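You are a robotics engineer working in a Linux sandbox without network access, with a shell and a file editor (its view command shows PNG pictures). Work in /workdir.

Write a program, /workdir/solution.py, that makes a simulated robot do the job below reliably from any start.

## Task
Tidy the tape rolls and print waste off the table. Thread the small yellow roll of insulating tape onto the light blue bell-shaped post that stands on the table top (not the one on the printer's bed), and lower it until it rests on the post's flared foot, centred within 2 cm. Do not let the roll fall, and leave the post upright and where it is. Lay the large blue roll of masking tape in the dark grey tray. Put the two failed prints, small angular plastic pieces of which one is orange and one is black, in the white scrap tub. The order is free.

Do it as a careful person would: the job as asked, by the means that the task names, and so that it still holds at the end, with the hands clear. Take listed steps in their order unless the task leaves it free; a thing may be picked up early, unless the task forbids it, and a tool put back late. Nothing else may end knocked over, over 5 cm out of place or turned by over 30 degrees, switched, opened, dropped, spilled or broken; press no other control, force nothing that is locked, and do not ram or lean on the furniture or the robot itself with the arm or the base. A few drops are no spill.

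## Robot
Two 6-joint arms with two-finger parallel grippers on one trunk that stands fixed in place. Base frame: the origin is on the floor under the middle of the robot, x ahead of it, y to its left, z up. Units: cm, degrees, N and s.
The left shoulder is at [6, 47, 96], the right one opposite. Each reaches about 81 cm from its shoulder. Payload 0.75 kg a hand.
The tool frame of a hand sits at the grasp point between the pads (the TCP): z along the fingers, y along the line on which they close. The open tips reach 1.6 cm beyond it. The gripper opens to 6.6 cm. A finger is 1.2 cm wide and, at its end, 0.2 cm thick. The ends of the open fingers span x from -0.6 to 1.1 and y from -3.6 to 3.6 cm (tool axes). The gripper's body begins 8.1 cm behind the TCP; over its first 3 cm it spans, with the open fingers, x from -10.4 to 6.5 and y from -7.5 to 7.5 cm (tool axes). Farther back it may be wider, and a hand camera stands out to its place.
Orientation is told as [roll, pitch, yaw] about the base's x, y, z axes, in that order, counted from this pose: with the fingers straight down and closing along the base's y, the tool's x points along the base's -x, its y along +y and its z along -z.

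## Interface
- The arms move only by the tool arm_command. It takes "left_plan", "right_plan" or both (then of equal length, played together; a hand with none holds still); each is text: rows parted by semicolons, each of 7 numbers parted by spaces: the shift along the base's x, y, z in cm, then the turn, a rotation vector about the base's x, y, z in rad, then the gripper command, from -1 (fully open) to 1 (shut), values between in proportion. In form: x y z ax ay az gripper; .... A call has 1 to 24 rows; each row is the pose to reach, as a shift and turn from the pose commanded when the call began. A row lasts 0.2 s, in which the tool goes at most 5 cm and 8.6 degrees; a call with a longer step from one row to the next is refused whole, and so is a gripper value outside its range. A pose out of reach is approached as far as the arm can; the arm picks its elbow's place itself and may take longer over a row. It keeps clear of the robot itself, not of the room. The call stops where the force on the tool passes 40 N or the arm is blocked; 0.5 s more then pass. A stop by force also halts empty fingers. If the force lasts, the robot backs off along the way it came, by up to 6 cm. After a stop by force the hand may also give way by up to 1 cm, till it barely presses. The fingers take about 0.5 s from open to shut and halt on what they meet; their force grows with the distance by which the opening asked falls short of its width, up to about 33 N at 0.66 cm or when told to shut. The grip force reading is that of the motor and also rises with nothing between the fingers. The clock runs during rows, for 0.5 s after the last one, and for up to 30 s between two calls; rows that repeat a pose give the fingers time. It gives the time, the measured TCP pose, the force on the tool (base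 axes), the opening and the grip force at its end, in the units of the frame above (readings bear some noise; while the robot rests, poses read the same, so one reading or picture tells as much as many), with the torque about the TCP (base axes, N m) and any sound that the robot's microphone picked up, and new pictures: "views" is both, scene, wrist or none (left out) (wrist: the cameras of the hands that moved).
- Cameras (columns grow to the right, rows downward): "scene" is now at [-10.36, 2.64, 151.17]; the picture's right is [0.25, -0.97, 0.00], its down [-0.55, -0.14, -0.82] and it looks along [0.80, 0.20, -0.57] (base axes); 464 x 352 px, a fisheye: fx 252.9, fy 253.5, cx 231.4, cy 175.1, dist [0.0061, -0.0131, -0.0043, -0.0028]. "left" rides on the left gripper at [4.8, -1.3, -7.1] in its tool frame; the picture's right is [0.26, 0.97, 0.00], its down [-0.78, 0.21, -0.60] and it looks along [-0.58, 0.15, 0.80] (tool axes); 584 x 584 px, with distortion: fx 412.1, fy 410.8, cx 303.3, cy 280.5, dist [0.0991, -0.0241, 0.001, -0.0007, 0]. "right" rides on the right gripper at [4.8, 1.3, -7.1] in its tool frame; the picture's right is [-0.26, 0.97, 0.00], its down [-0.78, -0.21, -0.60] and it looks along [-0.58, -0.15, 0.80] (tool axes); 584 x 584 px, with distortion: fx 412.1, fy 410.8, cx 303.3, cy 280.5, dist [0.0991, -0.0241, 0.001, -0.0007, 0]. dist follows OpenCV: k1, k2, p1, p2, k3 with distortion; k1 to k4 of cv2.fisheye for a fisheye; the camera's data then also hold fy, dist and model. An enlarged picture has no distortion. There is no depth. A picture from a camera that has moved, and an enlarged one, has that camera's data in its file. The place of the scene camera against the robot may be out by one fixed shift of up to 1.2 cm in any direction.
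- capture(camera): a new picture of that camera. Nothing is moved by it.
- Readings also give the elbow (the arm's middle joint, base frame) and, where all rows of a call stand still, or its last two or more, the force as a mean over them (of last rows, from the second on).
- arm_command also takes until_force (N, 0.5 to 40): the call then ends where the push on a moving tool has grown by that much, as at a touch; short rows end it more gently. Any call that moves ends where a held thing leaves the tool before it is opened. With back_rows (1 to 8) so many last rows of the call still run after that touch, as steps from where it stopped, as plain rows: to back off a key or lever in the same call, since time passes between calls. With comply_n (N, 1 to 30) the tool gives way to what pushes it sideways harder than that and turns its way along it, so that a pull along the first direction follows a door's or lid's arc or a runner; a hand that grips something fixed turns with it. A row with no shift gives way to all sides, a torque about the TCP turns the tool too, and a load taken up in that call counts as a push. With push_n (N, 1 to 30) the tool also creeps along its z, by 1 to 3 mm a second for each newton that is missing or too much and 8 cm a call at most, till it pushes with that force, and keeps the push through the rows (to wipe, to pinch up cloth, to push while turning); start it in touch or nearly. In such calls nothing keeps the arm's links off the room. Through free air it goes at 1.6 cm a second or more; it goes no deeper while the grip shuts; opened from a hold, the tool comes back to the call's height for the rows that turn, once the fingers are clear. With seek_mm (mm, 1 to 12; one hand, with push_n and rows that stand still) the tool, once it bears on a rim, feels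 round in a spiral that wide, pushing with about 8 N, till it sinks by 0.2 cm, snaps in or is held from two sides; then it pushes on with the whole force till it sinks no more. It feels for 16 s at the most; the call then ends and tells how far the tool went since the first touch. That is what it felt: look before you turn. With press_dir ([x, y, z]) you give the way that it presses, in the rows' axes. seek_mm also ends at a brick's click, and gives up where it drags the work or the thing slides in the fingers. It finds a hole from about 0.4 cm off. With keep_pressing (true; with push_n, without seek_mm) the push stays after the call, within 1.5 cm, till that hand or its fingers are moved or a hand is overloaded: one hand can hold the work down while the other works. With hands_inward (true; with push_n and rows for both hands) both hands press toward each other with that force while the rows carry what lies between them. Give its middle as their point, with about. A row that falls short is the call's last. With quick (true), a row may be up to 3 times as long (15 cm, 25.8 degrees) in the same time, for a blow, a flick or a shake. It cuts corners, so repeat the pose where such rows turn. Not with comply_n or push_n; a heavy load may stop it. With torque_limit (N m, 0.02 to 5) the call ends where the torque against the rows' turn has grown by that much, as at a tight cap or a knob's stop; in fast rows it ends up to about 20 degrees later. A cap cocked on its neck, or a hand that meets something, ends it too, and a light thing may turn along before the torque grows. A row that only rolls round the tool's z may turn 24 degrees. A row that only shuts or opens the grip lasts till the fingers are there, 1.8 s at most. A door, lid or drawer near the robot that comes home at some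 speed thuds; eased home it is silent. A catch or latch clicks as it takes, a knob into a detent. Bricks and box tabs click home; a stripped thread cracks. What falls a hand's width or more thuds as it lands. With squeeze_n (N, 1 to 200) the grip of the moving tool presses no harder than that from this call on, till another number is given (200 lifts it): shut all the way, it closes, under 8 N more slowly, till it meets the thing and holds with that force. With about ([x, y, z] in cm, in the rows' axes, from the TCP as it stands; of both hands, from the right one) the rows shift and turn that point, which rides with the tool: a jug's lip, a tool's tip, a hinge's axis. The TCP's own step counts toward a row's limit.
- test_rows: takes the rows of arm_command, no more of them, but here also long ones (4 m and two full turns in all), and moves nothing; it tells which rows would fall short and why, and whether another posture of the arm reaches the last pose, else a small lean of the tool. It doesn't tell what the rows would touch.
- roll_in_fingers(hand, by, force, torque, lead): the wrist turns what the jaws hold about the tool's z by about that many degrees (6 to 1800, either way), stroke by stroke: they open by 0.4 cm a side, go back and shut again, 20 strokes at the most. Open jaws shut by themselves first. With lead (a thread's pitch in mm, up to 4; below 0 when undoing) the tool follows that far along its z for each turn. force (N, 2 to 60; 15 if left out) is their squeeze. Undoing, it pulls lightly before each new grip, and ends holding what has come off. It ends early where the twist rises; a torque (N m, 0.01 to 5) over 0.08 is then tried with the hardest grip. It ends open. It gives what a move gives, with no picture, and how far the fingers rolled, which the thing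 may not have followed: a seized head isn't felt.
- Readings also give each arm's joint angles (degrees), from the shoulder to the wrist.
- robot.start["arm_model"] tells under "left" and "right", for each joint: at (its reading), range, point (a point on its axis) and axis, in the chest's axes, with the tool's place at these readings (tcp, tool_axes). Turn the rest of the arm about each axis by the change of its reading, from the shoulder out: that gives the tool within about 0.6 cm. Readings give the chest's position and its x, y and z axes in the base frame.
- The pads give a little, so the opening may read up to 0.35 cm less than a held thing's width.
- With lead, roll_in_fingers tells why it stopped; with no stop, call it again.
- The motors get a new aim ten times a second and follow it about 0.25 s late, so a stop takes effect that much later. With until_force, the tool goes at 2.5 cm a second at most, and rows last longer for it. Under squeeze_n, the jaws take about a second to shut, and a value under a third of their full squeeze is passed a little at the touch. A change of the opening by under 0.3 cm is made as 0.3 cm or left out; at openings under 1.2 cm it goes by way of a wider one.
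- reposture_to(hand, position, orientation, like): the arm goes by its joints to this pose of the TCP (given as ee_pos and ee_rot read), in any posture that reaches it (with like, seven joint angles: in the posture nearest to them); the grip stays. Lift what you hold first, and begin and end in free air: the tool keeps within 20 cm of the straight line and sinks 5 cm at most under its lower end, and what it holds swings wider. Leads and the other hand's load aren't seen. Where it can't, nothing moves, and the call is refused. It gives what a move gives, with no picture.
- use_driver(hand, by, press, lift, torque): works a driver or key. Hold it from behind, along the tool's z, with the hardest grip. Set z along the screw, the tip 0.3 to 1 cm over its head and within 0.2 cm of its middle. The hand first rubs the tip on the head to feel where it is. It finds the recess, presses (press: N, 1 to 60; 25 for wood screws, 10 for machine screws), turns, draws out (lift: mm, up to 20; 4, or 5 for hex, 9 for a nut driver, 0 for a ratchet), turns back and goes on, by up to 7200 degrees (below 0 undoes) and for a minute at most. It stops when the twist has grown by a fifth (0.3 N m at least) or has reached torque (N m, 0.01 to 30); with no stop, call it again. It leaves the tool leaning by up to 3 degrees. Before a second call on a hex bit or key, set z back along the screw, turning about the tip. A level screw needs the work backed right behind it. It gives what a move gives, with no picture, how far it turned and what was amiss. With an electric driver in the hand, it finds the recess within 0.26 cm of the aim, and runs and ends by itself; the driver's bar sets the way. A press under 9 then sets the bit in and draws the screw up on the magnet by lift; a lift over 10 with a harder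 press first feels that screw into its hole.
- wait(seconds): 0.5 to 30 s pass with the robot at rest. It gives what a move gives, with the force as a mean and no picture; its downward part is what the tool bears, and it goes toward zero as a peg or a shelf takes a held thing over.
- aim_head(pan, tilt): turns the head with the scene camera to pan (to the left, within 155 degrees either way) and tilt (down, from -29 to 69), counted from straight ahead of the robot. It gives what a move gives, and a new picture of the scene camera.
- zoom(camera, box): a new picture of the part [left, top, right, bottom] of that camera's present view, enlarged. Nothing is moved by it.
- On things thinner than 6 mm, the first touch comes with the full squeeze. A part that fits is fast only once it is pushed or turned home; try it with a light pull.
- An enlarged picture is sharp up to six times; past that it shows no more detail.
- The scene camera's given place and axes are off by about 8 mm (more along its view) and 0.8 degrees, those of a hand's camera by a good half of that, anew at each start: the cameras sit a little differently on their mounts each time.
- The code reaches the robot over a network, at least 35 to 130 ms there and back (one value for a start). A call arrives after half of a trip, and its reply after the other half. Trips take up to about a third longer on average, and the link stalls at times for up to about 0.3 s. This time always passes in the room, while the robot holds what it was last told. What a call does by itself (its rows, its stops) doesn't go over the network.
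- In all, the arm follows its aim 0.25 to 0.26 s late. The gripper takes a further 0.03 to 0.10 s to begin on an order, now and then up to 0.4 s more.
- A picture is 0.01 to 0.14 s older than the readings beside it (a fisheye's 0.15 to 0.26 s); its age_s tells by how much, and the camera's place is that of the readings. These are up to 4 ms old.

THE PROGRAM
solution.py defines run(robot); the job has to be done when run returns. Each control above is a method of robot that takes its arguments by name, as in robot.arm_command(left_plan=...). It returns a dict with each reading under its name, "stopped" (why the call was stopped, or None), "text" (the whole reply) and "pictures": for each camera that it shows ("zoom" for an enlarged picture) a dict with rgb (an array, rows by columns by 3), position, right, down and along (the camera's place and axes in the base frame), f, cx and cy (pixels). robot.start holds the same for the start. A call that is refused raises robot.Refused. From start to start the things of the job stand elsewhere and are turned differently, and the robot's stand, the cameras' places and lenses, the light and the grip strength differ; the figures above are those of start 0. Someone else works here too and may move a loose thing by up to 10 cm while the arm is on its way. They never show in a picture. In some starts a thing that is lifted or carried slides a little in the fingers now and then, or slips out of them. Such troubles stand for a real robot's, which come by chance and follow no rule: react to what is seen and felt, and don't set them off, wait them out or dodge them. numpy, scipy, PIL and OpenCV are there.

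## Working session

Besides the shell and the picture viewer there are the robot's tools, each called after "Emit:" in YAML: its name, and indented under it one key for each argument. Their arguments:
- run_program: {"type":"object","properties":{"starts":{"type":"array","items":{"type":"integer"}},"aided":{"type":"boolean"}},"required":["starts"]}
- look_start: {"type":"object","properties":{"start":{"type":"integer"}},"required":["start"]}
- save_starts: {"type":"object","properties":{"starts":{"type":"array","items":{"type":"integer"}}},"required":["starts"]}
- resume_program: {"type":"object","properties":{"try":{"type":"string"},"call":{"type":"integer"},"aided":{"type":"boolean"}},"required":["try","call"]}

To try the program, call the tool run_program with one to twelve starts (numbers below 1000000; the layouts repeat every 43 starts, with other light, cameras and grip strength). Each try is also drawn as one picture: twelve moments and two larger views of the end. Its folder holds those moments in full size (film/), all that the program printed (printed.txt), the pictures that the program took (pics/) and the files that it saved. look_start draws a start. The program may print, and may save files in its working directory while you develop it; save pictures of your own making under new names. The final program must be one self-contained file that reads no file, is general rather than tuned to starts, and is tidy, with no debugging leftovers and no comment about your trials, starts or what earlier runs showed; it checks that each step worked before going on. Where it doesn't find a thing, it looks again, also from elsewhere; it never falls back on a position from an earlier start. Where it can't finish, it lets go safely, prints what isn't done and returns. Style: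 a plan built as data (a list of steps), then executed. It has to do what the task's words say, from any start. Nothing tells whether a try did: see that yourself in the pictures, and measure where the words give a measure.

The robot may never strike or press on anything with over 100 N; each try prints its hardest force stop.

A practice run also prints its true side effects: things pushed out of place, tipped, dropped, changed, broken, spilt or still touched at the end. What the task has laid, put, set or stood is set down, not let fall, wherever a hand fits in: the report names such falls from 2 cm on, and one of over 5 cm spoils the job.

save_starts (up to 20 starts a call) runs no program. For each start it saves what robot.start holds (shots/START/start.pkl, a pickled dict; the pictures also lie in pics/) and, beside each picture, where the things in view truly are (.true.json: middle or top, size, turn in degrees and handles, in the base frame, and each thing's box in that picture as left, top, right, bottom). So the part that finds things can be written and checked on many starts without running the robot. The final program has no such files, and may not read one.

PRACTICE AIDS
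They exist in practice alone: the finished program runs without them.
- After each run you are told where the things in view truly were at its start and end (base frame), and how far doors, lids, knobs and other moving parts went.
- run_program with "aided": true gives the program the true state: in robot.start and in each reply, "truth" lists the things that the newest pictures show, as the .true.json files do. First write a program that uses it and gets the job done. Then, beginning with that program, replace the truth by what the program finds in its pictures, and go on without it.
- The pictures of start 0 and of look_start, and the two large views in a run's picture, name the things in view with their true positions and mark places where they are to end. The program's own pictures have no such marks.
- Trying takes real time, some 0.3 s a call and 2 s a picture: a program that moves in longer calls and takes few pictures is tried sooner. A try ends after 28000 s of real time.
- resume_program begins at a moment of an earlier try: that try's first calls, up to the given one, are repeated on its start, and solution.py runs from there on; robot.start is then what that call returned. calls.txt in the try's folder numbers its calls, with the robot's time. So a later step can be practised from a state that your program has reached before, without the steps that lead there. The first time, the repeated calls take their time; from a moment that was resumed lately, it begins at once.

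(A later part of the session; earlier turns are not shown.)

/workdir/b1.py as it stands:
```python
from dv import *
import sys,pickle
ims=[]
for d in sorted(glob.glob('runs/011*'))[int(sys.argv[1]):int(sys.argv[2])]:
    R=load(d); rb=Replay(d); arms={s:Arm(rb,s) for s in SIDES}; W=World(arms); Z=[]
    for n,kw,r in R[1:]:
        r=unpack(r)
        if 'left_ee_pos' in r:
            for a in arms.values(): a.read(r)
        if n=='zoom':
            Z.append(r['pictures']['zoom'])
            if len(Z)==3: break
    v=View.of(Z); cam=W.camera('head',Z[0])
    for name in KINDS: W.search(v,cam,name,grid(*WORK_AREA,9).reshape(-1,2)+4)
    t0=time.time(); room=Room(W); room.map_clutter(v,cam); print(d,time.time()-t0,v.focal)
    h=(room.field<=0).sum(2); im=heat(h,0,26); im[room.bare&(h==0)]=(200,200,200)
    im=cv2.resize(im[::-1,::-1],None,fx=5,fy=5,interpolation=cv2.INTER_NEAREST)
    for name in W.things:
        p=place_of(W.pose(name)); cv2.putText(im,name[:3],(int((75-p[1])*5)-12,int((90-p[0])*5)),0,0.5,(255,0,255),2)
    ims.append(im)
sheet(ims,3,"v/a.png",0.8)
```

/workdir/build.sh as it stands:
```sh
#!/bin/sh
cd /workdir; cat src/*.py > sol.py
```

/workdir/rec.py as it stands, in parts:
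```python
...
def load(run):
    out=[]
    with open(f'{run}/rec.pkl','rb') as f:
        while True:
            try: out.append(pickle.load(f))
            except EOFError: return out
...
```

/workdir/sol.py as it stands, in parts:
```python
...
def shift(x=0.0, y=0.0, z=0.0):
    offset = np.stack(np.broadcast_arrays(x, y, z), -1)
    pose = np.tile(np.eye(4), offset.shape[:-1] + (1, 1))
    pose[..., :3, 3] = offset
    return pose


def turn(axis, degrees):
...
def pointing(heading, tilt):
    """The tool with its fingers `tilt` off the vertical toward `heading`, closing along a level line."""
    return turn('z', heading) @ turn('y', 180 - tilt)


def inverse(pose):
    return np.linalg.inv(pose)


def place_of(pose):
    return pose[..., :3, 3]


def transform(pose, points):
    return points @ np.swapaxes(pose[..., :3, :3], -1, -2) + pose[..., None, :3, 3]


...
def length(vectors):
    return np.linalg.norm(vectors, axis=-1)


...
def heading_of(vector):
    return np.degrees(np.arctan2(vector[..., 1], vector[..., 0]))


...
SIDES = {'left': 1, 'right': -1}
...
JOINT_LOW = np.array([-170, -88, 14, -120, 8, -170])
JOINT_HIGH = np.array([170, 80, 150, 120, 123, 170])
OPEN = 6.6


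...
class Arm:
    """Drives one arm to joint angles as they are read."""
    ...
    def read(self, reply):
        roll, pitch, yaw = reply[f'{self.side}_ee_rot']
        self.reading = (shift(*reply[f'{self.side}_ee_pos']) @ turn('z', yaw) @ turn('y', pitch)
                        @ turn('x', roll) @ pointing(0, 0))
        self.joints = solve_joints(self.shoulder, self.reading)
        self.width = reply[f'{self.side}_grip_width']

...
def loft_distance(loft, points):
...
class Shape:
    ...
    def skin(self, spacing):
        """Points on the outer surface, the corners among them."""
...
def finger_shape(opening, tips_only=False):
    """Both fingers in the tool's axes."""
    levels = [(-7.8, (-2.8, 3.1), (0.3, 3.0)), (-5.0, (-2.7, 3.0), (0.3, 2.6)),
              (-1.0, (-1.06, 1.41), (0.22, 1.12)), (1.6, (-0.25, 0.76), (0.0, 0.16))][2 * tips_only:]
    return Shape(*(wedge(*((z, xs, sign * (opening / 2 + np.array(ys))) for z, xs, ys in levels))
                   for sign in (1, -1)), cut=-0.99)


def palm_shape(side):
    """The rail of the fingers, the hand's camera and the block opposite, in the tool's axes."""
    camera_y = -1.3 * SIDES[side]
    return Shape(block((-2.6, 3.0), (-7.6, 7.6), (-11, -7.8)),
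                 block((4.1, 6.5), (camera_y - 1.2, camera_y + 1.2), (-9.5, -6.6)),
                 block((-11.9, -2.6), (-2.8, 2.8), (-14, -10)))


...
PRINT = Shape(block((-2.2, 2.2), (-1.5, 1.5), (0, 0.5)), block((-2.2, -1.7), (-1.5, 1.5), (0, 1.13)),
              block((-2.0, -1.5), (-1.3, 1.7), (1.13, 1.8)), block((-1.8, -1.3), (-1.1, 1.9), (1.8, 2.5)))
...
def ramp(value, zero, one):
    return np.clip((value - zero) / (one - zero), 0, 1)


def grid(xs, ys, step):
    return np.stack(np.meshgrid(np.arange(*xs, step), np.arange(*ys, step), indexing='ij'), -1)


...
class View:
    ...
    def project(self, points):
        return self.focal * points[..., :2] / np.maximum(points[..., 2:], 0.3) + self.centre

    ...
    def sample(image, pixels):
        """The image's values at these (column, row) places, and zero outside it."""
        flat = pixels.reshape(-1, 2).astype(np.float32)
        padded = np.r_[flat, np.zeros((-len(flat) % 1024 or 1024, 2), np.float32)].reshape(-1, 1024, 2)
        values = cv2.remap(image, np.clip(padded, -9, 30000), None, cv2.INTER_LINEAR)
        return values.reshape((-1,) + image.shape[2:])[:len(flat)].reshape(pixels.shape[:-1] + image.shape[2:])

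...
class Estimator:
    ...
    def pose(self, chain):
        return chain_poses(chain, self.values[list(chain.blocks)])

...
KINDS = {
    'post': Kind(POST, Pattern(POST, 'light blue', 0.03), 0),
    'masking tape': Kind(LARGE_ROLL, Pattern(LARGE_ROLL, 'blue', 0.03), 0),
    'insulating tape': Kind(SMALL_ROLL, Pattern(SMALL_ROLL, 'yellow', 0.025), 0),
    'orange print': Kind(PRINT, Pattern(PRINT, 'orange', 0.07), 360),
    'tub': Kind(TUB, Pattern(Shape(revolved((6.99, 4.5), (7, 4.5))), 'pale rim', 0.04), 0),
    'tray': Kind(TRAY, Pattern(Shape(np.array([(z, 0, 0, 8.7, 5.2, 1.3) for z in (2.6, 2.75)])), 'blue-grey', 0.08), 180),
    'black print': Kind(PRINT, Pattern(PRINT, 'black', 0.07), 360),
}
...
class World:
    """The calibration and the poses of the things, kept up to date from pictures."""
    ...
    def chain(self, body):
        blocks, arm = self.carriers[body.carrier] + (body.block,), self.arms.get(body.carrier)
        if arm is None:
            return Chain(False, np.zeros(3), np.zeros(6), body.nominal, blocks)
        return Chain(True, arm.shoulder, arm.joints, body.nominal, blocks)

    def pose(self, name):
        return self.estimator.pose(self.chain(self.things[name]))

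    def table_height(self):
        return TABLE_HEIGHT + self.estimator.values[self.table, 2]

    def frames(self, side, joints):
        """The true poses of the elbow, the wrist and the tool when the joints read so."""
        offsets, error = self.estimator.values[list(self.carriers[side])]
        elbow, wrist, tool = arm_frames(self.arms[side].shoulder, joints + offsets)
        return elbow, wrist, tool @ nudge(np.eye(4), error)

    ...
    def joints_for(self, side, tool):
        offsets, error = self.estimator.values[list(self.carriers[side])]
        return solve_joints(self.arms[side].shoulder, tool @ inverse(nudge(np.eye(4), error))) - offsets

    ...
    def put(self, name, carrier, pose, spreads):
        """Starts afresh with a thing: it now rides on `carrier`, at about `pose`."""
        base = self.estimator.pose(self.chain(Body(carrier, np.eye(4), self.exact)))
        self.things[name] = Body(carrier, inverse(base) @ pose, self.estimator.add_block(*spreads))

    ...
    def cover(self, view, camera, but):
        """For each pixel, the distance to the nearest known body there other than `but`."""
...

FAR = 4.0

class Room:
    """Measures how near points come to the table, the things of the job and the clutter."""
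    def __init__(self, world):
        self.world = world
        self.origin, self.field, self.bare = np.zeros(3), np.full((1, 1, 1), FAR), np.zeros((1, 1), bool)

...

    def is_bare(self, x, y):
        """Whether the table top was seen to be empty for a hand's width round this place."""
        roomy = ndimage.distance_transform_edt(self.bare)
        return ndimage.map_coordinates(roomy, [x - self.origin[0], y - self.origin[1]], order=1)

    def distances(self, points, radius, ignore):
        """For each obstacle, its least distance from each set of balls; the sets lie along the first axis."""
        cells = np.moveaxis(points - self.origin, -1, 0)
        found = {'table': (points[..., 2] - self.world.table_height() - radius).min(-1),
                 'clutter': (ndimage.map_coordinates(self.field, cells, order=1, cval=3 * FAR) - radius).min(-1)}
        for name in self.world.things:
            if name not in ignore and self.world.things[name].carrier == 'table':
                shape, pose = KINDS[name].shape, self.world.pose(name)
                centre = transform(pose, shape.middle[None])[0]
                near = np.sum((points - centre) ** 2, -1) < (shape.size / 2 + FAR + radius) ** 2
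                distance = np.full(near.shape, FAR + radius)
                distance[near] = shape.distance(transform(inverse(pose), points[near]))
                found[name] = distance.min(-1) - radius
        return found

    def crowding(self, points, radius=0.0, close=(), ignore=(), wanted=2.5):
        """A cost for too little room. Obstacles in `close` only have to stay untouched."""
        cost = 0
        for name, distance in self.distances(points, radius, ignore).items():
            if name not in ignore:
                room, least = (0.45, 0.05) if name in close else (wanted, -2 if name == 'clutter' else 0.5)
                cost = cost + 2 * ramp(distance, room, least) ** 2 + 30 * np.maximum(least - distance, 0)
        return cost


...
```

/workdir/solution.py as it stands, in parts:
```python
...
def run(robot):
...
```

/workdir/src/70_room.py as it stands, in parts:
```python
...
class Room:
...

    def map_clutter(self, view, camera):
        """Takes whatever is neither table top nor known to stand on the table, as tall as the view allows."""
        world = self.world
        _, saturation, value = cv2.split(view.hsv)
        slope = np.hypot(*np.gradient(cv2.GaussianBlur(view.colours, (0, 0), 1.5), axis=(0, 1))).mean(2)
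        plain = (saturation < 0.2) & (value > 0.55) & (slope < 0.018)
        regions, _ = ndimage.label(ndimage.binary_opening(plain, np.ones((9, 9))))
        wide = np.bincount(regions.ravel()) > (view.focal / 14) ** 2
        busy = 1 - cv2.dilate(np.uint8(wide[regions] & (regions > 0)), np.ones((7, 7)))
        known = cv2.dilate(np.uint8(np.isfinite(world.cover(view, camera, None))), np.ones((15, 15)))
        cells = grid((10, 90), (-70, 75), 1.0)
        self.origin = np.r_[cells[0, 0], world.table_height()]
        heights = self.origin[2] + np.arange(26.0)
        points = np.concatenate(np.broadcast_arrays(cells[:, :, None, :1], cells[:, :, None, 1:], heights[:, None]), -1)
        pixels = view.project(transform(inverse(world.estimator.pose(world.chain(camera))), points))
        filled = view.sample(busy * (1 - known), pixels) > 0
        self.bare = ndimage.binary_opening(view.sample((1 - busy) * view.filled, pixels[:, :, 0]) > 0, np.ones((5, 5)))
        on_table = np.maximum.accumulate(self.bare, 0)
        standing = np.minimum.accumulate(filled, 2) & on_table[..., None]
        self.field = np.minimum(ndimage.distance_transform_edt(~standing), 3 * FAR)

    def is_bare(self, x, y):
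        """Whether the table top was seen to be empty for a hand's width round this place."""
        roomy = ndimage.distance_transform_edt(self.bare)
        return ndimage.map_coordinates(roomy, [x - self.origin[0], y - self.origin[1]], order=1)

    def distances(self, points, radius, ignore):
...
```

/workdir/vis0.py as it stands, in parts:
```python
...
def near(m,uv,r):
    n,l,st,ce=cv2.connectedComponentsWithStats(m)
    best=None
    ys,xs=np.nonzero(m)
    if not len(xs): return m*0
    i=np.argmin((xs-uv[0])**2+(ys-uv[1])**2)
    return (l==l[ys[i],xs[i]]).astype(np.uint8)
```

View /workdir/v/a.png

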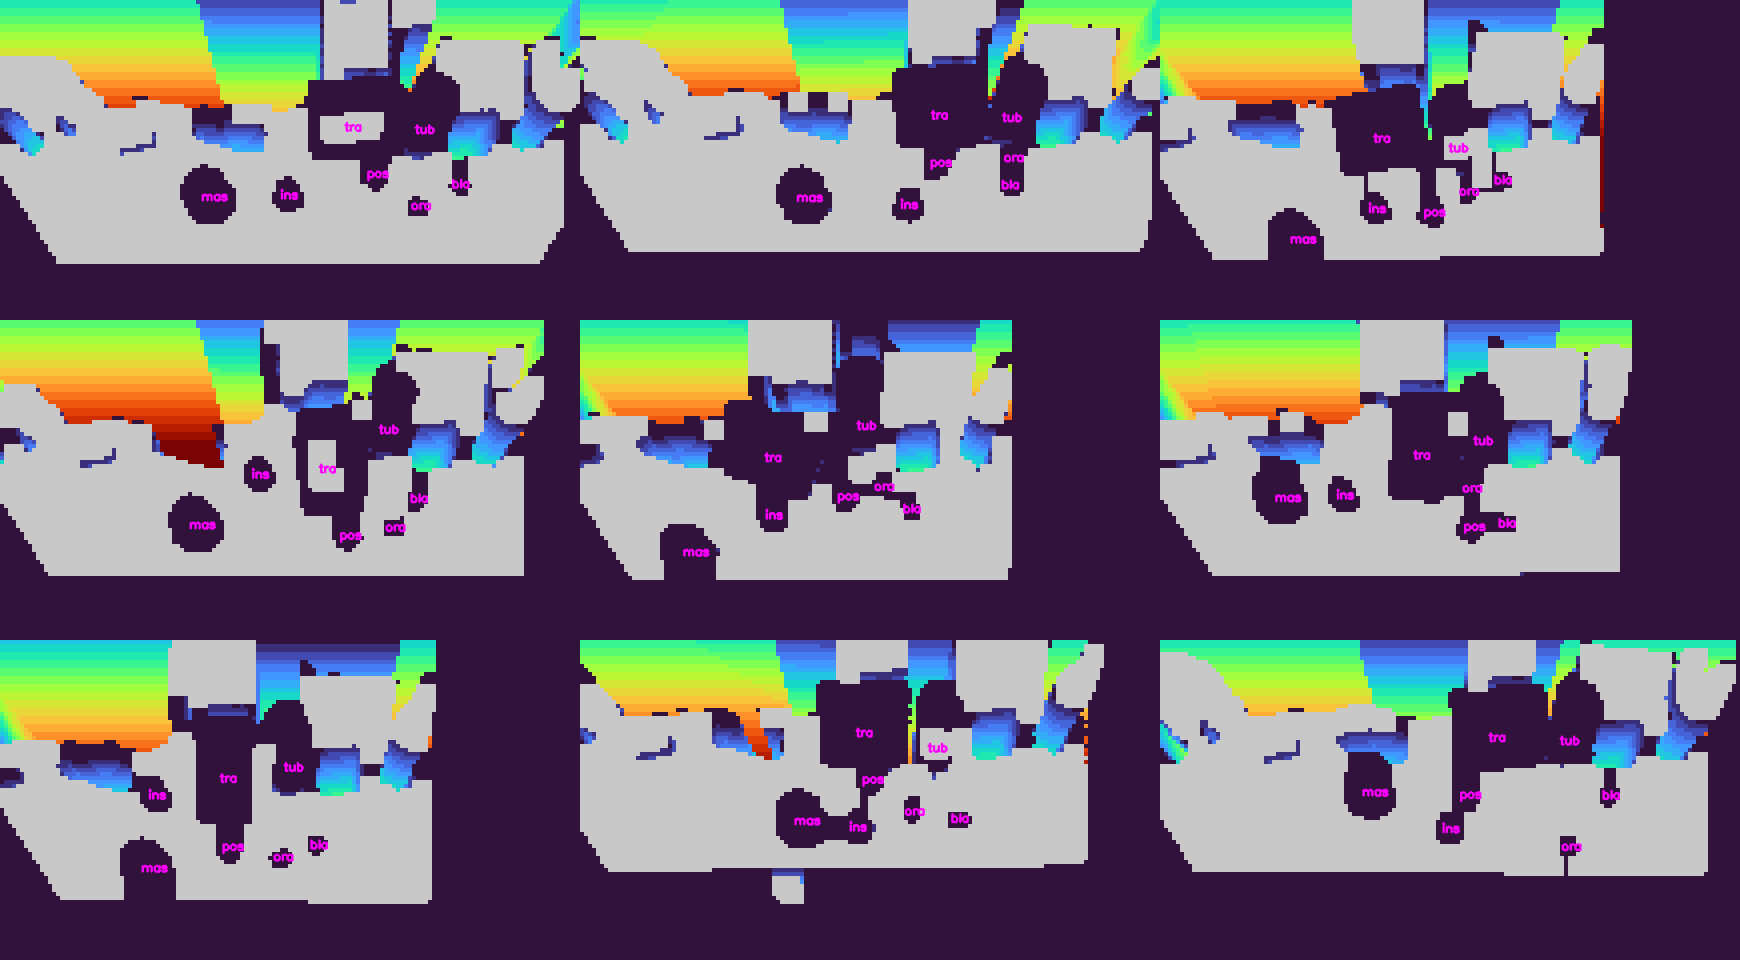

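```bash
cd /workdir; python3 - <<'EOF'
s=open('src/70_room.py').read()
old=s[s.index("    def map_clutter"):s.index("    def is_bare")]
new='''    def map_clutter(self, view, camera):
        """Takes whatever is neither table top nor known for low clutter, but for the printer and the spray bottle.

        The printer is dark from its foot up. The bottle has a label low down and an amber collar high up.
        """
        world = self.world
        hue, saturation, value = cv2.split(view.hsv)
        edges = np.hypot(*np.gradient(value)) > 0.035
        busy, dark = (cv2.morphologyEx(np.uint8(mask), cv2.MORPH_CLOSE, np.ones((9, 9)))
                      for mask in ((saturation > 0.2) | (value < 0.55) | edges, value < 0.35))
        amber = np.uint8((np.abs(hue - 36) < 6) & (saturation > 0.7) & (value > 0.6))
        unknown = cv2.erode(np.uint8(np.isinf(world.cover(view, camera, None))), np.ones((15, 15)))
        cells = grid((10, 90), (-70, 75), 1.0)
        self.origin, heights = np.r_[cells[0, 0], world.table_height()], np.arange(30)
        points = np.stack(np.broadcast_arrays(cells[..., :1], cells[..., 1:], self.origin[2] + heights), -1)
        pixels = view.project(transform(inverse(world.estimator.pose(world.chain(camera))), points))
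        self.bare = ndimage.binary_opening(view.sample((1 - busy) * view.filled, pixels[:, :, 0]), np.ones((5, 5)))
        on_table = np.maximum.accumulate(self.bare, 0)[..., None]
        busy, dark, amber = (view.sample(mask * unknown, pixels) * on_table > 0 for mask in (busy, dark, amber))
        low = np.minimum.accumulate(busy, 2) & (heights <= 3)
        printer = ndimage.binary_opening(dark[..., :8].all(2), np.ones((3, 3)))
        bottle = ndimage.binary_dilation(busy[..., :4].all(2) & amber[..., 17:19].any(2), iterations=4)
        solid = low | printer[..., None] | (bottle[..., None] & (heights <= 23))
        self.field = ndimage.distance_transform_edt(~solid) - ndimage.distance_transform_edt(solid)

'''
s=s.replace(old,new); open('src/70_room.py','w').write(s)
EOF
./build.sh; sed -i 's/heat(h,0,26)/heat(h,0,30)/' b1.py;  python3 b1.py 0 9 >/dev/null
```

```text
(no output)
```

View /workdir/v/a.png

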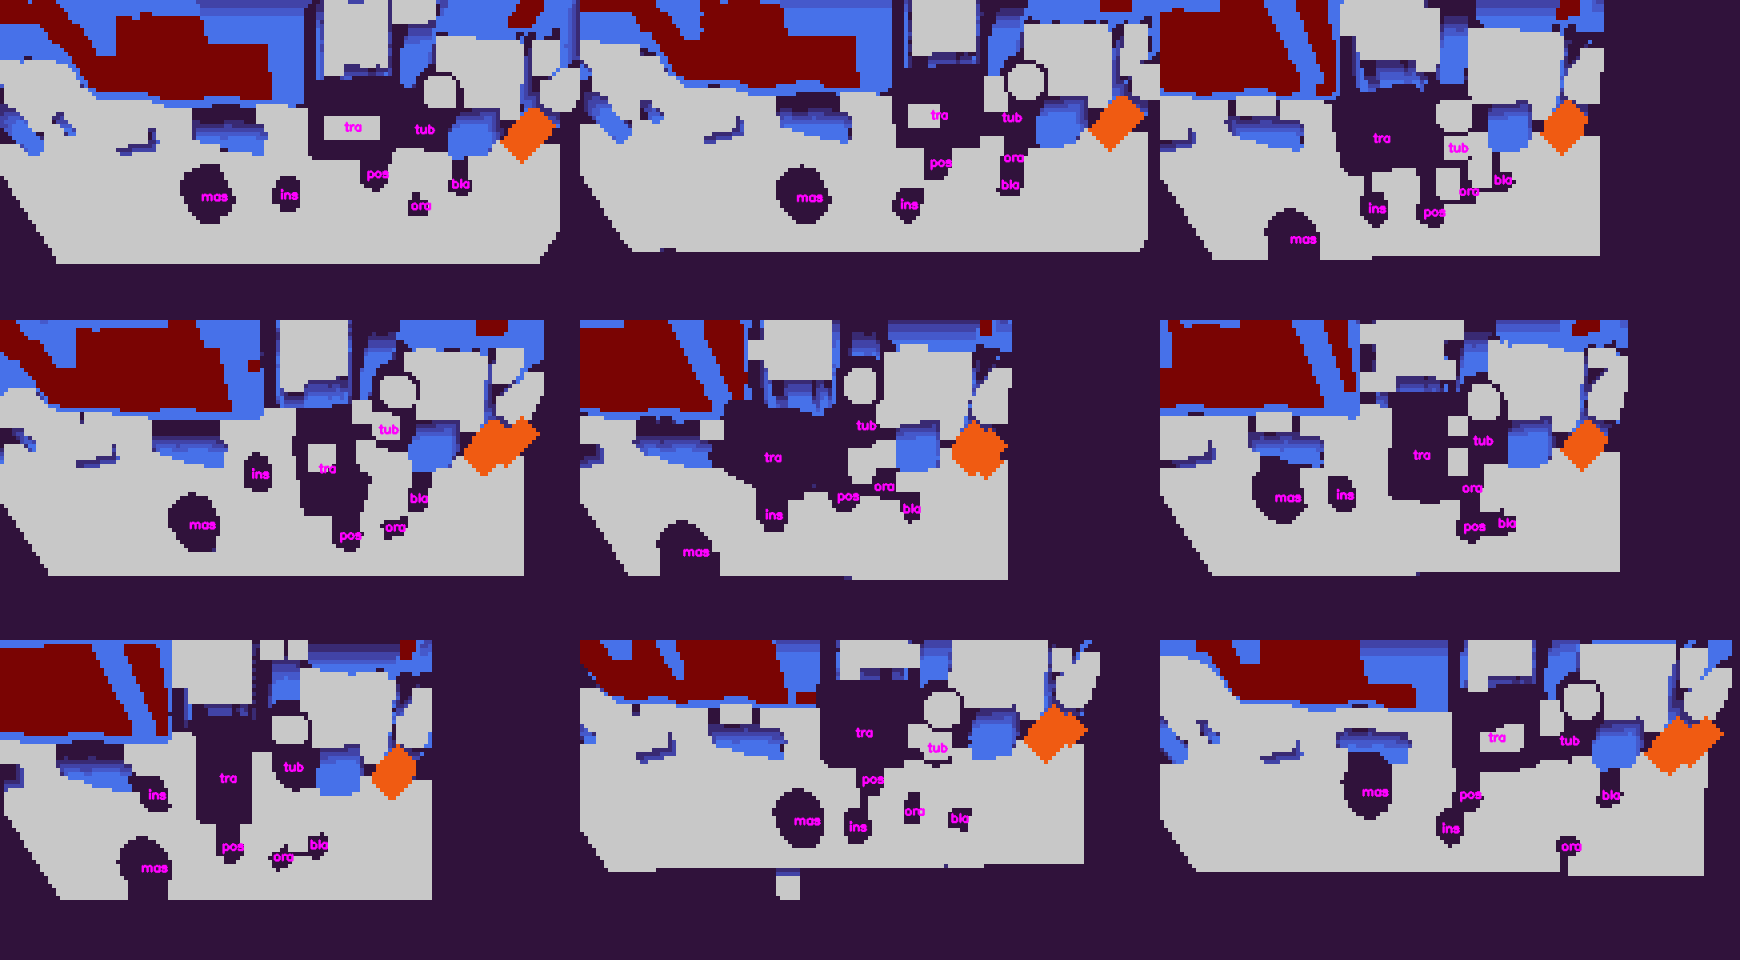

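```bash
cd /workdir; python3 - <<'EOF'
s=open('src/70_room.py').read()
s=s.replace("printer = ndimage.binary_opening(dark[..., :8].all(2), np.ones((3, 3)))","printer = ndimage.binary_opening(busy[..., :10].all(2) & (dark[..., :10].mean(2) > 0.35), np.ones((3, 3)))")
s=s.replace("The printer is dark from its foot up.","The printer is mostly dark from its foot up.")
open('src/70_room.py','w').write(s)
EOF
./build.sh; sed -i 's/sheet(ims,3,"v\/a.png",0.8)/sheet(ims,3,"v\/a.png",0.5)/' b1.py; python3 b1.py 0 9 >/dev/null
cat > b3.py <<'EOF'
import json,glob,numpy as np,pickle
TN={'light blue printed post':'post','masking tape':'masking tape','insulating tape':'insulating tape','scrap tub':'tub','finished parts tray':'tray'}
L={}
for s in range(43):
    th={}
    for f in glob.glob(f'shots/{s}/pics/*.true.json'):
        for t in json.load(open(f))['things']: th[(t['name'],tuple(t['centre']))]=t
    L[s]=list(th.values())
    names=[t['name'] for t in L[s]]
    miss=[n for n in TN if n not in names]+(['print']*(2-names.count('failed print')))
    if miss or s<2: print(s,miss,[(t['name'],t['centre'][:2]) for t in L[s] if t['name'] not in TN and t['name']!='failed print'])
pickle.dump(L,open('layouts.pkl','wb'))
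EOF
python3 b3.py
```

```text
0 [] [('bed cleaner spray trigger', [55.5, -36.7]), ('bed cleaner spray', [57.0, -34.0]), ('stop key', [65.4, 25.7]), ('feed key', [65.4, 25.7]), ('print key', [65.4, 29.3]), ('heat key', [65.4, 29.3]), ('home key', [65.4, 25.7]), ('bed key', [65.4, 29.3]), ('printer power switch', [65.2, 29.3])]
1 [] [('bed cleaner spray trigger', [55.5, -31.7]), ('bed cleaner spray', [57.0, -29.0]), ('stop key', [65.4, 30.7]), ('feed key', [65.4, 30.7]), ('print key', [65.4, 34.3]), ('home key', [65.4, 30.7]), ('heat key', [65.4, 34.3]), ('bed key', [65.4, 34.3]), ('printer power switch', [65.2, 34.3])]
```

View /workdir/v/a.png

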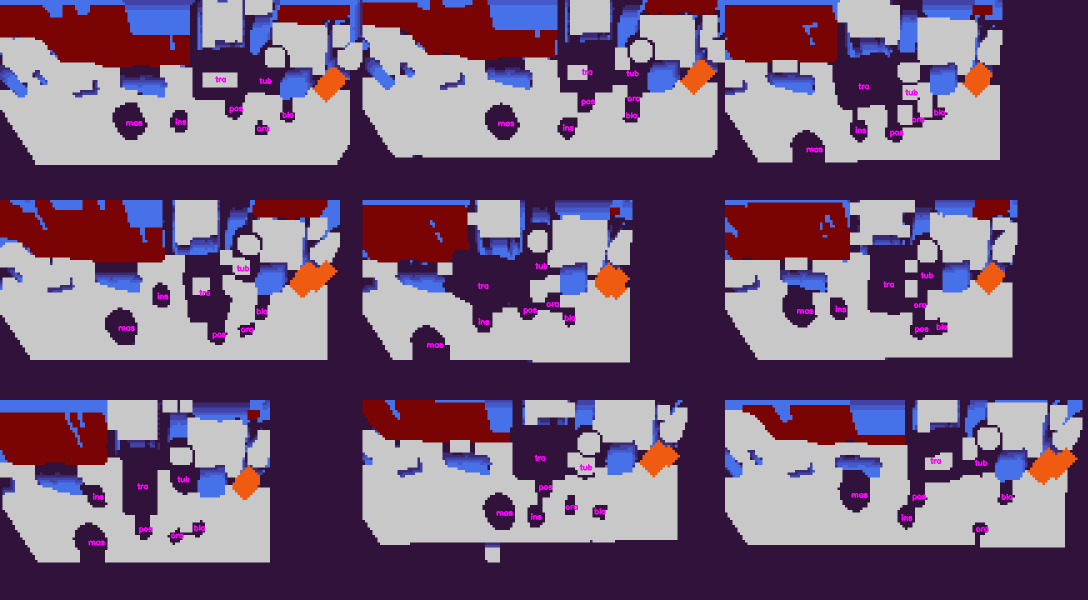

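```bash
cd /workdir; python3 - <<'EOF'
s=open('src/70_room.py').read()
s=s.replace("room, least = (0.45, 0.05) if name in close else (wanted, -2 if name == 'clutter' else 0.5)","room, least = (0.5, 0.05) if name in close else (wanted, 0.5)")
open('src/70_room.py','w').write(s)
EOF
cat > src/80_planner.py <<'EOF'


# -------------------------------------------------------------------------------------- grips and seats
# A grip gives the tool's way to a thing, a seat the tool's way to put it down; both depend on a few numbers
# within `bounds`, which the planner chooses. Headings count from the line between the shoulder and the place.

Grasp = namedtuple('Grasp', 'way width opening cost')
Placing = namedtuple('Placing', 'way cost')


def withdrawn(tool, back, up):
    """The tool moved up, and back along the level direction in which it leans."""
    heading = np.radians(heading_of(tool[..., :3, 1]) - 90)
    return shift(-back * np.cos(heading), -back * np.sin(heading), up) @ tool


def gripping(point, heading, tilt, depth=1.0):
    """The tool pose that has this point between its pads, `depth` cm beyond the TCP."""
    return shift(*np.moveaxis(point, -1, 0)) @ pointing(heading, tilt) @ shift(-0.25, 0, -depth)


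class AcrossRoll:
    """Round the outside, which leaves the hole free. The fingers slide up to the roll from behind."""
    bounds = [(-80, 80), (15, 48)]

    @staticmethod
    def grasp(pose, bearing, heading, tilt):
        tool = gripping(place_of(pose) + (0, 0, 1.15), bearing + heading, tilt)
        way = [withdrawn(tool, 2.5, 4), withdrawn(tool, 2.2, 0.1), tool]
        return Grasp(way, 6.2, OPEN, ((tilt - 28) / 20) ** 2)


class ByWall:
    """One finger inside the roll and one outside."""
    bounds = [(-130, 130), (0, 48), (-1, 1)]

    @staticmethod
    def grasp(pose, bearing, heading, tilt, flank):
        tool = gripping(place_of(pose) + (0, 0, 1.6), bearing + heading, tilt, 0.7)
        tool = withdrawn(tool, -1.2 * np.sin(np.radians(tilt)), 0) @ shift(y=np.copysign(4.6, flank))
        return Grasp([withdrawn(tool, 0, 4), tool], 1.9, 3.6, (tilt / 35) ** 2)


class OnPrint:
    """Across the base plate, or on the two faces of the upright wall."""
    bounds = [(0, 3.99), (-10, 45), (-1.5, 1.5)]

    @staticmethod
    def grasp(pose, bearing, quarter, tilt, along):
        across = quarter.astype(int) % 2 == 0
        point = np.where(across[:, None], np.c_[along, 0 * along, 0 * along + 0.85], (-1.6, 0.35, 2.1))
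        tool = gripping(transform(pose, point), heading_of(pose[:3, 0]) + 90 * quarter.astype(int), tilt)
        width = np.where(across, 3.0, 0.7)
        return Grasp([withdrawn(tool, 0.5, 4), tool], width, width + 1.6, (tilt / 45) ** 2)


def standing(in_hand, place, heading):
    """The tool pose that stands a held thing upright at `place`."""
    tool = inverse(in_hand)
    return shift(*np.moveaxis(place, -1, 0)) @ turn('z', heading + 90 - heading_of(tool[..., :3, 1])) @ tool


class OverPost:
    goal, bears_on = 'post', 'post'
    bounds = [(-80, 80)]

    @staticmethod
    def placing(goal, bearing, in_hand, heading):
        tool = standing(in_hand, place_of(goal), bearing + heading)
        return Placing([shift(z=height) @ tool for height in (17.0, 14.4, 12.6, 8.5, 4.95)], 0)


class InTray:
    goal, bears_on = 'tray', 'tray'
    bounds = [(-130, 130), (-3.3, 3.3)]

    @staticmethod
    def placing(goal, bearing, in_hand, heading, along):
        tool = standing(in_hand, place_of(goal @ shift(along, 0, 0.3)), bearing + heading)
        return Placing([shift(z=height) @ tool for height in (6.0, 3.2, 0.0)], (along / 4) ** 2)


class InTub:
    """As low as the hand fits, but with the print's lowest corner above `floor`, for what lies there."""
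    goal, bears_on = 'tub', None
    bounds = [(-2.5, 2.5), (-2.5, 2.5), (1.5, 8), (-70, 70), (0, 60), (-60, 60), (0, 0.8)]

    def __init__(self, floor):
        self.floor = floor

    def placing(self, goal, bearing, in_hand, x, y, z, heading, tilt, roll, lean):
        middle = transform(in_hand, PRINT.middle[None])[..., 0, :]
        tool = (shift(*place_of(goal)) @ shift(x, y, z) @ pointing(bearing + heading, tilt) @ turn('z', roll)
                @ shift(*np.moveaxis(-middle, -1, 0)))
        lowest = transform(tool @ in_hand, PRINT.corners)[..., 2].min(-1) - place_of(goal)[2]
        rise = 9 - np.minimum(lowest, 7)
        way = [withdrawn(tool, lean * rise * part, rise * part) for part in (1, 0.65, 0.3, 0)]
        return Placing(way, 1.5 * np.maximum(z - self.floor - 1, 0) + 10 * np.maximum(self.floor - lowest, 0))


class OnTable:
    """On a bare spot, about `reach` from `place`."""
    goal, bears_on = None, 'table'
    bounds = [(28, 56), (-40, 40), (-130, 130)]

    def __init__(self, room, place, reach):
        self.room, self.place, self.reach = room, place, reach

    def placing(self, goal, bearing, in_hand, x, y, heading):
        spot = place_of(goal @ shift(x, y))
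        tool = standing(in_hand, spot, bearing + heading)
        cost = 10 * ramp(self.room.bare_around(x, y), 9, 0) + ((length(spot - self.place) - self.reach) / 8) ** 2
        return Placing([shift(z=4) @ tool, tool], cost)


# ---------------------------------------------------------------------------------------------- planning

Choice = namedtuple('Choice', 'cost numbers')


def minimise(cost, bounds):
    """The best numbers within the bounds, each as an array of one, and their cost."""
    result = differential_evolution(lambda numbers: cost(*numbers), bounds, popsize=10, maxiter=8 * len(bounds),
                                    tol=0, seed=1, polish=False, vectorized=True, updating='deferred')
    return Choice(result.fun, result.x[:, None])


class Planner:
    """Chooses grasps, seats, views and routes for one arm."""

    def __init__(self, world, room, side):
        self.world, self.room, self.side = world, room, side
        self.arm = world.arms[side]
        self.palm, self.fingers = palm_shape(side).skin(2.0), finger_shape(0).skin(1.4)
        self.skins = {name: kind.shape.skin(1.5) for name, kind in KINDS.items()}

    def bearing(self, pose):
        return heading_of(place_of(pose) - self.arm.shoulder)

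    def effort(self, tools, opening, **manner):
        """The cost of reaching these tool poses, and of the room that the hand and the arm have there."""
        joints = self.world.joints_for(self.side, tools)
        margin = np.minimum(joints - JOINT_LOW, JOINT_HIGH - joints)
        strain = (2 * ramp(margin, np.array([5, 5, 18, 25, 6, 20]), 0) ** 2 + 5 * np.maximum(-margin, 0)).sum(-1)
        strain += (joints[..., 3] / 100) ** 2 + (joints[..., 5] / 150) ** 2
        fingers = self.fingers + np.reshape(opening, (-1, 1, 1)) / 2 * np.sign(self.fingers) * (0, 1, 0)
        hand = np.concatenate([transform(tools, self.palm), transform(tools, fingers)], -2)
        _, wrist, _ = self.world.frames(self.side, joints)
        limbs = np.concatenate([transform(tools, np.outer([-13, -16, -20], (0, 0, 1))),
                                transform(wrist, np.outer(np.arange(-30, 0, 3), (0, 0, 1)))], -2)
        return strain + self.room.crowding(hand, **manner) + self.room.crowding(limbs, 3.5, **manner)

    def grasp(self, name, grip, numbers):
        pose = self.world.pose(name)
        return grip.grasp(pose, self.bearing(pose), *numbers)

    def placing(self, seat, in_hand, numbers):
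        if seat.goal is None:
            goal = shift(z=self.world.table_height())
            return seat.placing(goal, self.bearing(shift(40)), in_hand, *numbers)
        goal = self.world.pose(seat.goal)
        return seat.placing(goal, self.bearing(goal), in_hand, *numbers)

    def placing_cost(self, name, seat, in_hand, opening, numbers):
        placing = self.placing(seat, in_hand, numbers)
        way, close = np.array(placing.way), (seat.goal, 'table')
        load = self.room.crowding(transform(way @ in_hand, self.skins[name]), close=close, ignore=(name, seat.bears_on))
        return placing.cost + (self.effort(way, opening, close=close, ignore=(name,)) + load).max(0)

    def choose_placing(self, name, seat, in_hand, opening):
        return minimise(lambda *numbers: self.placing_cost(name, seat, in_hand, opening, numbers), seat.bounds)

    def choose_grasp(self, name, grip, seat):
        """The grasp that serves best for both picking the thing up and putting it down."""
        count = len(grip.bounds)

        def cost(*numbers):
            grasp = self.grasp(name, grip, numbers[:count])
            in_hand = inverse(grasp.way[-1]) @ self.world.pose(name)
            return (grasp.cost + self.effort(np.array(grasp.way), grasp.opening, close=(name, 'table')).max(0)
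                    + self.placing_cost(name, seat, in_hand, np.minimum(grasp.width + RELEASE, OPEN), numbers[count:]))

        choice = minimise(cost, grip.bounds + seat.bounds)
        return Choice(choice.cost, choice.numbers[:count])

    def choose_view(self, target, aside=0.0, ignore=()):
        """A tool pose from which the hand's camera sees `target` past the finger tips."""
        def tool(heading, tilt, distance):
            return (shift(*target) @ pointing(self.bearing(shift(*target)) + heading, tilt)
                    @ shift(0.36 * distance - 4.8, 0, 7.1 - distance))

        def cost(heading, tilt, distance):
            tools = tool(heading, tilt, distance)
            sight = target + np.linspace(0.2, 1, 9)[:, None] * (transform(tools, np.array([[4.8, 0, -7.1]])) - target)
            return (self.effort(tools, OPEN, wanted=9) * 3 + self.room.crowding(sight, ignore=ignore + ('table',))
                    + ((heading - aside) / 30) ** 2 + (tilt / 45) ** 2 + ((distance - 21) / 8) ** 2)

        return tool(*minimise(cost, [(-70, 70), (0, 55), (18, 40)]).numbers)[0]

    def route(self, goal, load=None):
        """Joint angles that lead to `goal`, with the arm raised on the way as far as the room demands."""
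        def legs(first, last, counts):
            corners = self.arm.joints, self.arm.joints - first * np.eye(6)[1], goal - last * np.eye(6)[1], goal
            counts = counts or [np.max(np.abs(b - a) / JOINT_PACE) for a, b in zip(corners, corners[1:])]
            return np.concatenate([np.linspace(a, b, int(np.ceil(count)) + 1)[1:]
                                   for a, b, count in zip(corners, corners[1:], counts)])

        raises = grid((0, 41), (0, 41), 5).reshape(-1, 2)
        tools = self.world.frames(self.side, np.array([legs(*pair, (3, 14, 3)) for pair in raises]))[2]
        costs = self.effort(tools, self.arm.width, wanted=4.5)
        if load:
            in_hand = inverse(self.world.tool(self.side)) @ self.world.pose(load)
            costs += self.room.crowding(transform(tools @ in_hand, self.skins[load]), wanted=4.5)
        return legs(*raises[np.argmin(costs[:, 3:-3].max(1) + costs.mean(1) + 0.015 * raises.sum(1))], None)
EOF
python3 - <<'EOF'
s=open('/workdir/src/70_room.py').read()
s=s.replace('''    def is_bare(self, x, y):
        """Whether the table top was seen to be empty for a hand's width round this place."""
        roomy = ndimage.distance_transform_edt(self.bare)
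        return ndimage.map_coordinates(roomy, [x - self.origin[0], y - self.origin[1]], order=1)
''','''    def bare_around(self, x, y):
        """How far round these places the table top was seen to be empty."""
        return ndimage.map_coordinates(self.bare, [x - self.origin[0], y - self.origin[1]], order=1)
''')
s=s.replace('''        self.bare = ndimage.binary_opening(view.sample((1 - busy) * view.filled, pixels[:, :, 0]), np.ones((5, 5)))
        on_table = np.maximum.accumulate(self.bare, 0)[..., None]
''','''        bare = ndimage.binary_opening(view.sample((1 - busy) * view.filled, pixels[:, :, 0]), np.ones((5, 5)))
        self.bare, on_table = ndimage.distance_transform_edt(bare), np.maximum.accumulate(bare, 0)[..., None]
''').replace("np.zeros((1, 1), bool)","np.zeros((1, 1))").replace("FAR = 4.0","FAR = 9.0")
s=s.replace("def distances(self, points, radius, ignore):","def distances(self, points, radius, ignore, far):").replace("the sets lie along the first axis.","beyond `far` it is not worked out.")
s=s.replace("(shape.size / 2 + FAR + radius)","(shape.size / 2 + far + radius)").replace("np.full(near.shape, FAR + radius)","np.full(near.shape, far + radius)").replace("self.distances(points, radius, ignore)","self.distances(points, radius, ignore, wanted)").replace("cval=3 * FAR","cval=FAR").replace("FAR = 9.0","FAR = 20.0")
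open('/workdir/src/70_room.py','w').write(s)
s=open('/workdir/src/20_arm.py').read()
s=s.replace("OPEN = 6.6\n","JOINT_PACE = np.array([3, 3, 4, 6, 5, 6])\nOPEN, RELEASE = 6.6, 1.0\n")
open('/workdir/src/20_arm.py','w').write(s)
EOF
cat > off.py <<'EOF'
from sol import *
import pickle,time
np.set_printoptions(precision=1,suppress=True,linewidth=200)
LAY=pickle.load(open('/workdir/layouts.pkl','rb'))
TN={'light blue printed post':'post','masking tape':'masking tape','insulating tape':'insulating tape','scrap tub':'tub','finished parts tray':'tray'}
class Fake:
    start={f'{s}_{k}':v for s,y in (('left',47),('right',-47)) for k,v in (('ee_pos',[23,y,118]),('ee_rot',[0,0,0]),('grip_width',6.6))}
def build(s):
    arms={k:Arm(Fake,k) for k in SIDES}; W=World(arms); pr=['orange print','black print']; d=None
    for t in LAY[s]:
        c=t['centre']
        if t['name'] in TN: W.put(TN[t['name']],'table',shift(c[0],c[1],90)@turn('z',t['yaw']),[0]*6)
        if t['name']=='failed print' and pr: W.put(pr.pop(0),'table',shift(c[0],c[1],90)@turn('z',t['yaw'])@shift(y=-0.2),[0]*6)
        if t['name']=='stop key': d=(c[0]-65.4,c[1]-25.7)
        if t['name']=='bed cleaner spray': d=(c[0]-57,c[1]+34)
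    if d is None: d=(0,-25)
    room=Room(W); cells=grid((10,90),(-70,75),1.0); room.origin=np.r_[cells[0,0],90]; x=cells[...,0]-d[0]; y=cells[...,1]-d[1]
    H=np.full(x.shape,-1.)
    for x0,x1,y0,y1,h in ((64,99,22,70,30),(51,63,-40,-28,23),(52,64,-25,-14,3),(52,60,33,49,3),(67,86,2,19,2),(68,80,-7,-1,3)): H[(x>=x0)&(x<=x1)&(y>=y0)&(y<=y1)]=h
    bare=(H<0)&(x>19)
    for n in W.things:
        p=transform(inverse(W.pose(n)),np.c_[cells.reshape(-1,2),np.full(x.size,90.2)])
        m=(loft_distance(KINDS[n].shape.lofts[0],p)<1).reshape(x.shape); bare&=~m; H[ndimage.binary_dilation(m)]=-1
    solid=np.arange(30)<=H[...,None]
    room.field=ndimage.distance_transform_edt(~solid)-ndimage.distance_transform_edt(solid); room.bare=ndimage.distance_transform_edt(bare)
    return W,room,{k:Planner(W,room,k) for k in SIDES}
EOF
cat > b4.py <<'EOF'
from off import *
import sys
for s in map(int,sys.argv[1:]):
    W,room,P=build(s); o=[]
    for name,grip,seat in (('orange print',OnPrint,InTub(.8)),('black print',OnPrint,InTub(2)),('masking tape',ByWall,InTray),('insulating tape',AcrossRoll,OverPost)):
        t0=time.time(); c={k:P[k].choose_grasp(name,grip,seat) for k in SIDES}; b=min(c,key=lambda k:c[k].cost)
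        o.append(f"{name[:3]} {c['left'].cost:5.1f} {c['right'].cost:5.1f} {c[b].numbers.ravel()} {time.time()-t0:.0f}s")
    print(s,' | '.join(o),flush=True)
EOF
./build.sh; python3 b4.py 0 15 34
```

```text
0 ora  12.0  10.2 [ 1.8  1.4 -1.1] 13s | bla  10.1   8.5 [ 1.3 15.7  0.1] 13s | mas  25.8 885.6 [-78.9  47.7  -1. ] 3s | ins  60.3 172.6 [ 0.3 15. ] 2s
15 ora  36.7  15.9 [ 2.2 23.4 -0.3] 13s | bla   9.0  10.1 [ 1.2 29.2  0.7] 13s | mas  24.9 1492.4 [-9.7  0.  -0.3] 3s | ins  60.3 340.3 [ 1.4 15. ] 2s
34 ora  95.6   9.1 [1.3 1.5 0.6] 14s | bla 245.1   7.6 [ 3.2 12.7 -0.2] 14s | mas  26.3  97.8 [-6.7 45.7  0.3] 3s | ins  64.3  63.7 [-5.8 48. ] 2s
```

```bash
cd /workdir; cat >> off.py <<'EOF'
def explain(p,tools,opening,ignore=(),load=None):
    for T in tools:
        T=T.reshape(1,4,4); j=p.world.joints_for(p.side,T)
        f=p.fingers+np.reshape(opening,(-1,1,1))/2*np.sign(p.fingers)*(0,1,0)
        sets={'palm':(transform(T,p.palm),0),'fing':(transform(T,f),0),'limb':(np.concatenate([transform(T,np.outer([-13,-16,-20],(0,0,1))),transform(p.world.frames(p.side,j)[1],np.outer(np.arange(-30,0,3),(0,0,1)))],-2),3.5)}
        if load: sets['load']=(transform(T@load[1],p.skins[load[0]]),0)
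        print('   ',place_of(T)[0],j[0].round(),' '.join(f"{k}:{n[:4]}={d[0]:.2f}" for k,(pt,r) in sets.items() for n,d in p.room.distances(pt,r,ignore,4).items() if d[0]<2.5))
def full(p,name,grip,seat):
    import sol; got=[]; m=sol.minimise
    sol.minimise=lambda c,b:(got.append(m(c,b)),got[-1])[1]
    c=p.choose_grasp(name,grip,seat); sol.minimise=m; n=got[0].numbers; k=len(grip.bounds); print(p.side,name,round(c.cost,1),n.ravel())
    g=p.grasp(name,grip,n[:k]); explain(p,g.way,g.opening); ih=inverse(g.way[-1])@p.world.pose(name)
    explain(p,p.placing(seat,ih,n[k:]).way,np.minimum(g.width+RELEASE,OPEN),(name,),(name,ih))
EOF
cat > b5.py <<'EOF'
from off import *
W,room,P=build(0)
import cProfile,pstats
full(P['left'],'insulating tape',AcrossRoll,OverPost)
full(P['left'],'masking tape',ByWall,InTray)
cProfile.run("full(P['right'],'orange print',OnPrint,InTub(.8))",'/tmp/prof')
pstats.Stats('/tmp/prof').sort_stats('tottime').print_stats(8)
EOF
python3 b5.py | cut -c1-220
```

```text
left insulating tape 60.3 [ 0.3 15.   0.1]
    [32.2 24.6 96.2] [-41.   3. 109.   0.  53.  -0.] fing:insu=2.00
    [32.4 24.4 92.3] [-41.   7. 113.   0.  45.  -1.] fing:tabl=0.54 fing:insu=0.00
    [34.1 23.  92.2] [-41.  10. 109.   0.  46.  -0.] fing:tabl=0.44 fing:insu=0.00
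    [ 31.4   9.8 109.2] [-56.  19.  64.   0.  82.  -0.] 
    [ 31.4   9.8 106.6] [-56.  19.  69.   0.  77.  -0.] fing:post=1.00 load:post=1.00
    [ 31.4   9.8 104.8] [-56.  19.  73.   0.  73.  -0.] fing:post=0.00 load:post=1.00
    [ 31.4   9.8 100.7] [-56.  20.  80.   0.  66.  -0.] fing:post=-1.00 load:post=1.00
    [31.4  9.8 97.1] [-56.  21.  85.   0.  59.  -0.] palm:post=1.00 fing:post=-1.00 load:post=1.00
left masking tape 25.8 [-78.9  47.7  -1.   11.2  -0. ]
    [32.  39.3 96.3] [ 15.   5. 119. -46.  79. 126.] fing:mask=2.00
    [32.  39.3 92.3] [ 15.  10. 122. -48.  73. 133.] palm:tabl=1.90 fing:tabl=0.62 fing:mask=0.00
    [57.2  6.1 98.6] [-43.  46.  55.  24.  36. -33.] 
    [57.2  6.1 95.8] [-43.  47.  58.  27.  32. -37.] fing:tray=2.00 load:tray=0.00
    [57.2  6.1 92.6] [-43.  49.  60.  31.  28. -42.] palm:tabl=2.20 palm:tray=2.00 fing:tabl=0.92 fing:tray=0.00 load:tabl=0.30 load:tray=0.00
right orange print 10.2 [ 1.8  1.4 -1.1 -0.1  0.4  3.8  8.8 38.3 36.6  0.3]
    [ 28.1 -12.5  97.1] [ 57.  23.  81.   1.  76. -94.] fing:oran=2.00
    [ 27.7 -12.3  93.1] [ 57.  25.  86.   1.  69. -93.] fing:tabl=1.49 fing:oran=0.00
    [ 58.2  -5.8 103.9] [37. 54. 25.  6. 63. 27.] load:tub=2.00
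    [ 59.   -5.6 101.1] [36. 55. 28.  6. 59. 26.] fing:tub=2.00 load:tub=0.00
    [59.7 -5.4 98.4] [36. 57. 30.  7. 55. 26.] fing:tub=1.00 load:tub=0.00
    [60.4 -5.2 96. ] [36. 59. 31.  7. 52. 25.] fing:tub=0.00 load:tabl=1.15 load:tub=0.00
Fri Dec 25 05:08:56 2026    /tmp/prof

         1842317 function calls (1842253 primitive calls) in 7.230 seconds

   Ordered by: internal time
   List reduced from 283 to 8 due to restriction <8>

   ncalls  tottime  percall  cumtime  percall filename:lineno(function)
    10299    2.145    0.000    2.145    0.000 {method 'reduce' of 'numpy.ufunc' objects}
      427    1.315    0.003    6.484    0.015 /workdir/sol.py:812(distances)
      427    0.899    0.002    0.899    0.002 {built-in method scipy.ndimage._nd_image.geometric_transform}
     6223    0.459    0.000    0.832    0.000 /workdir/sol.py:250(loft_distance)
     6463    0.296    0.000    0.313    0.000 /workdir/sol.py:57(transform)
    31115    0.263    0.000    0.263    0.000 {built-in method numpy._core._multiarray_umath.interp}
    19610    0.151    0.000    0.266    0.000 /workdir/sol.py:34(turn)
     6288    0.126    0.000    0.311    0.000 /workdir/sol.py:61(nudge)
```

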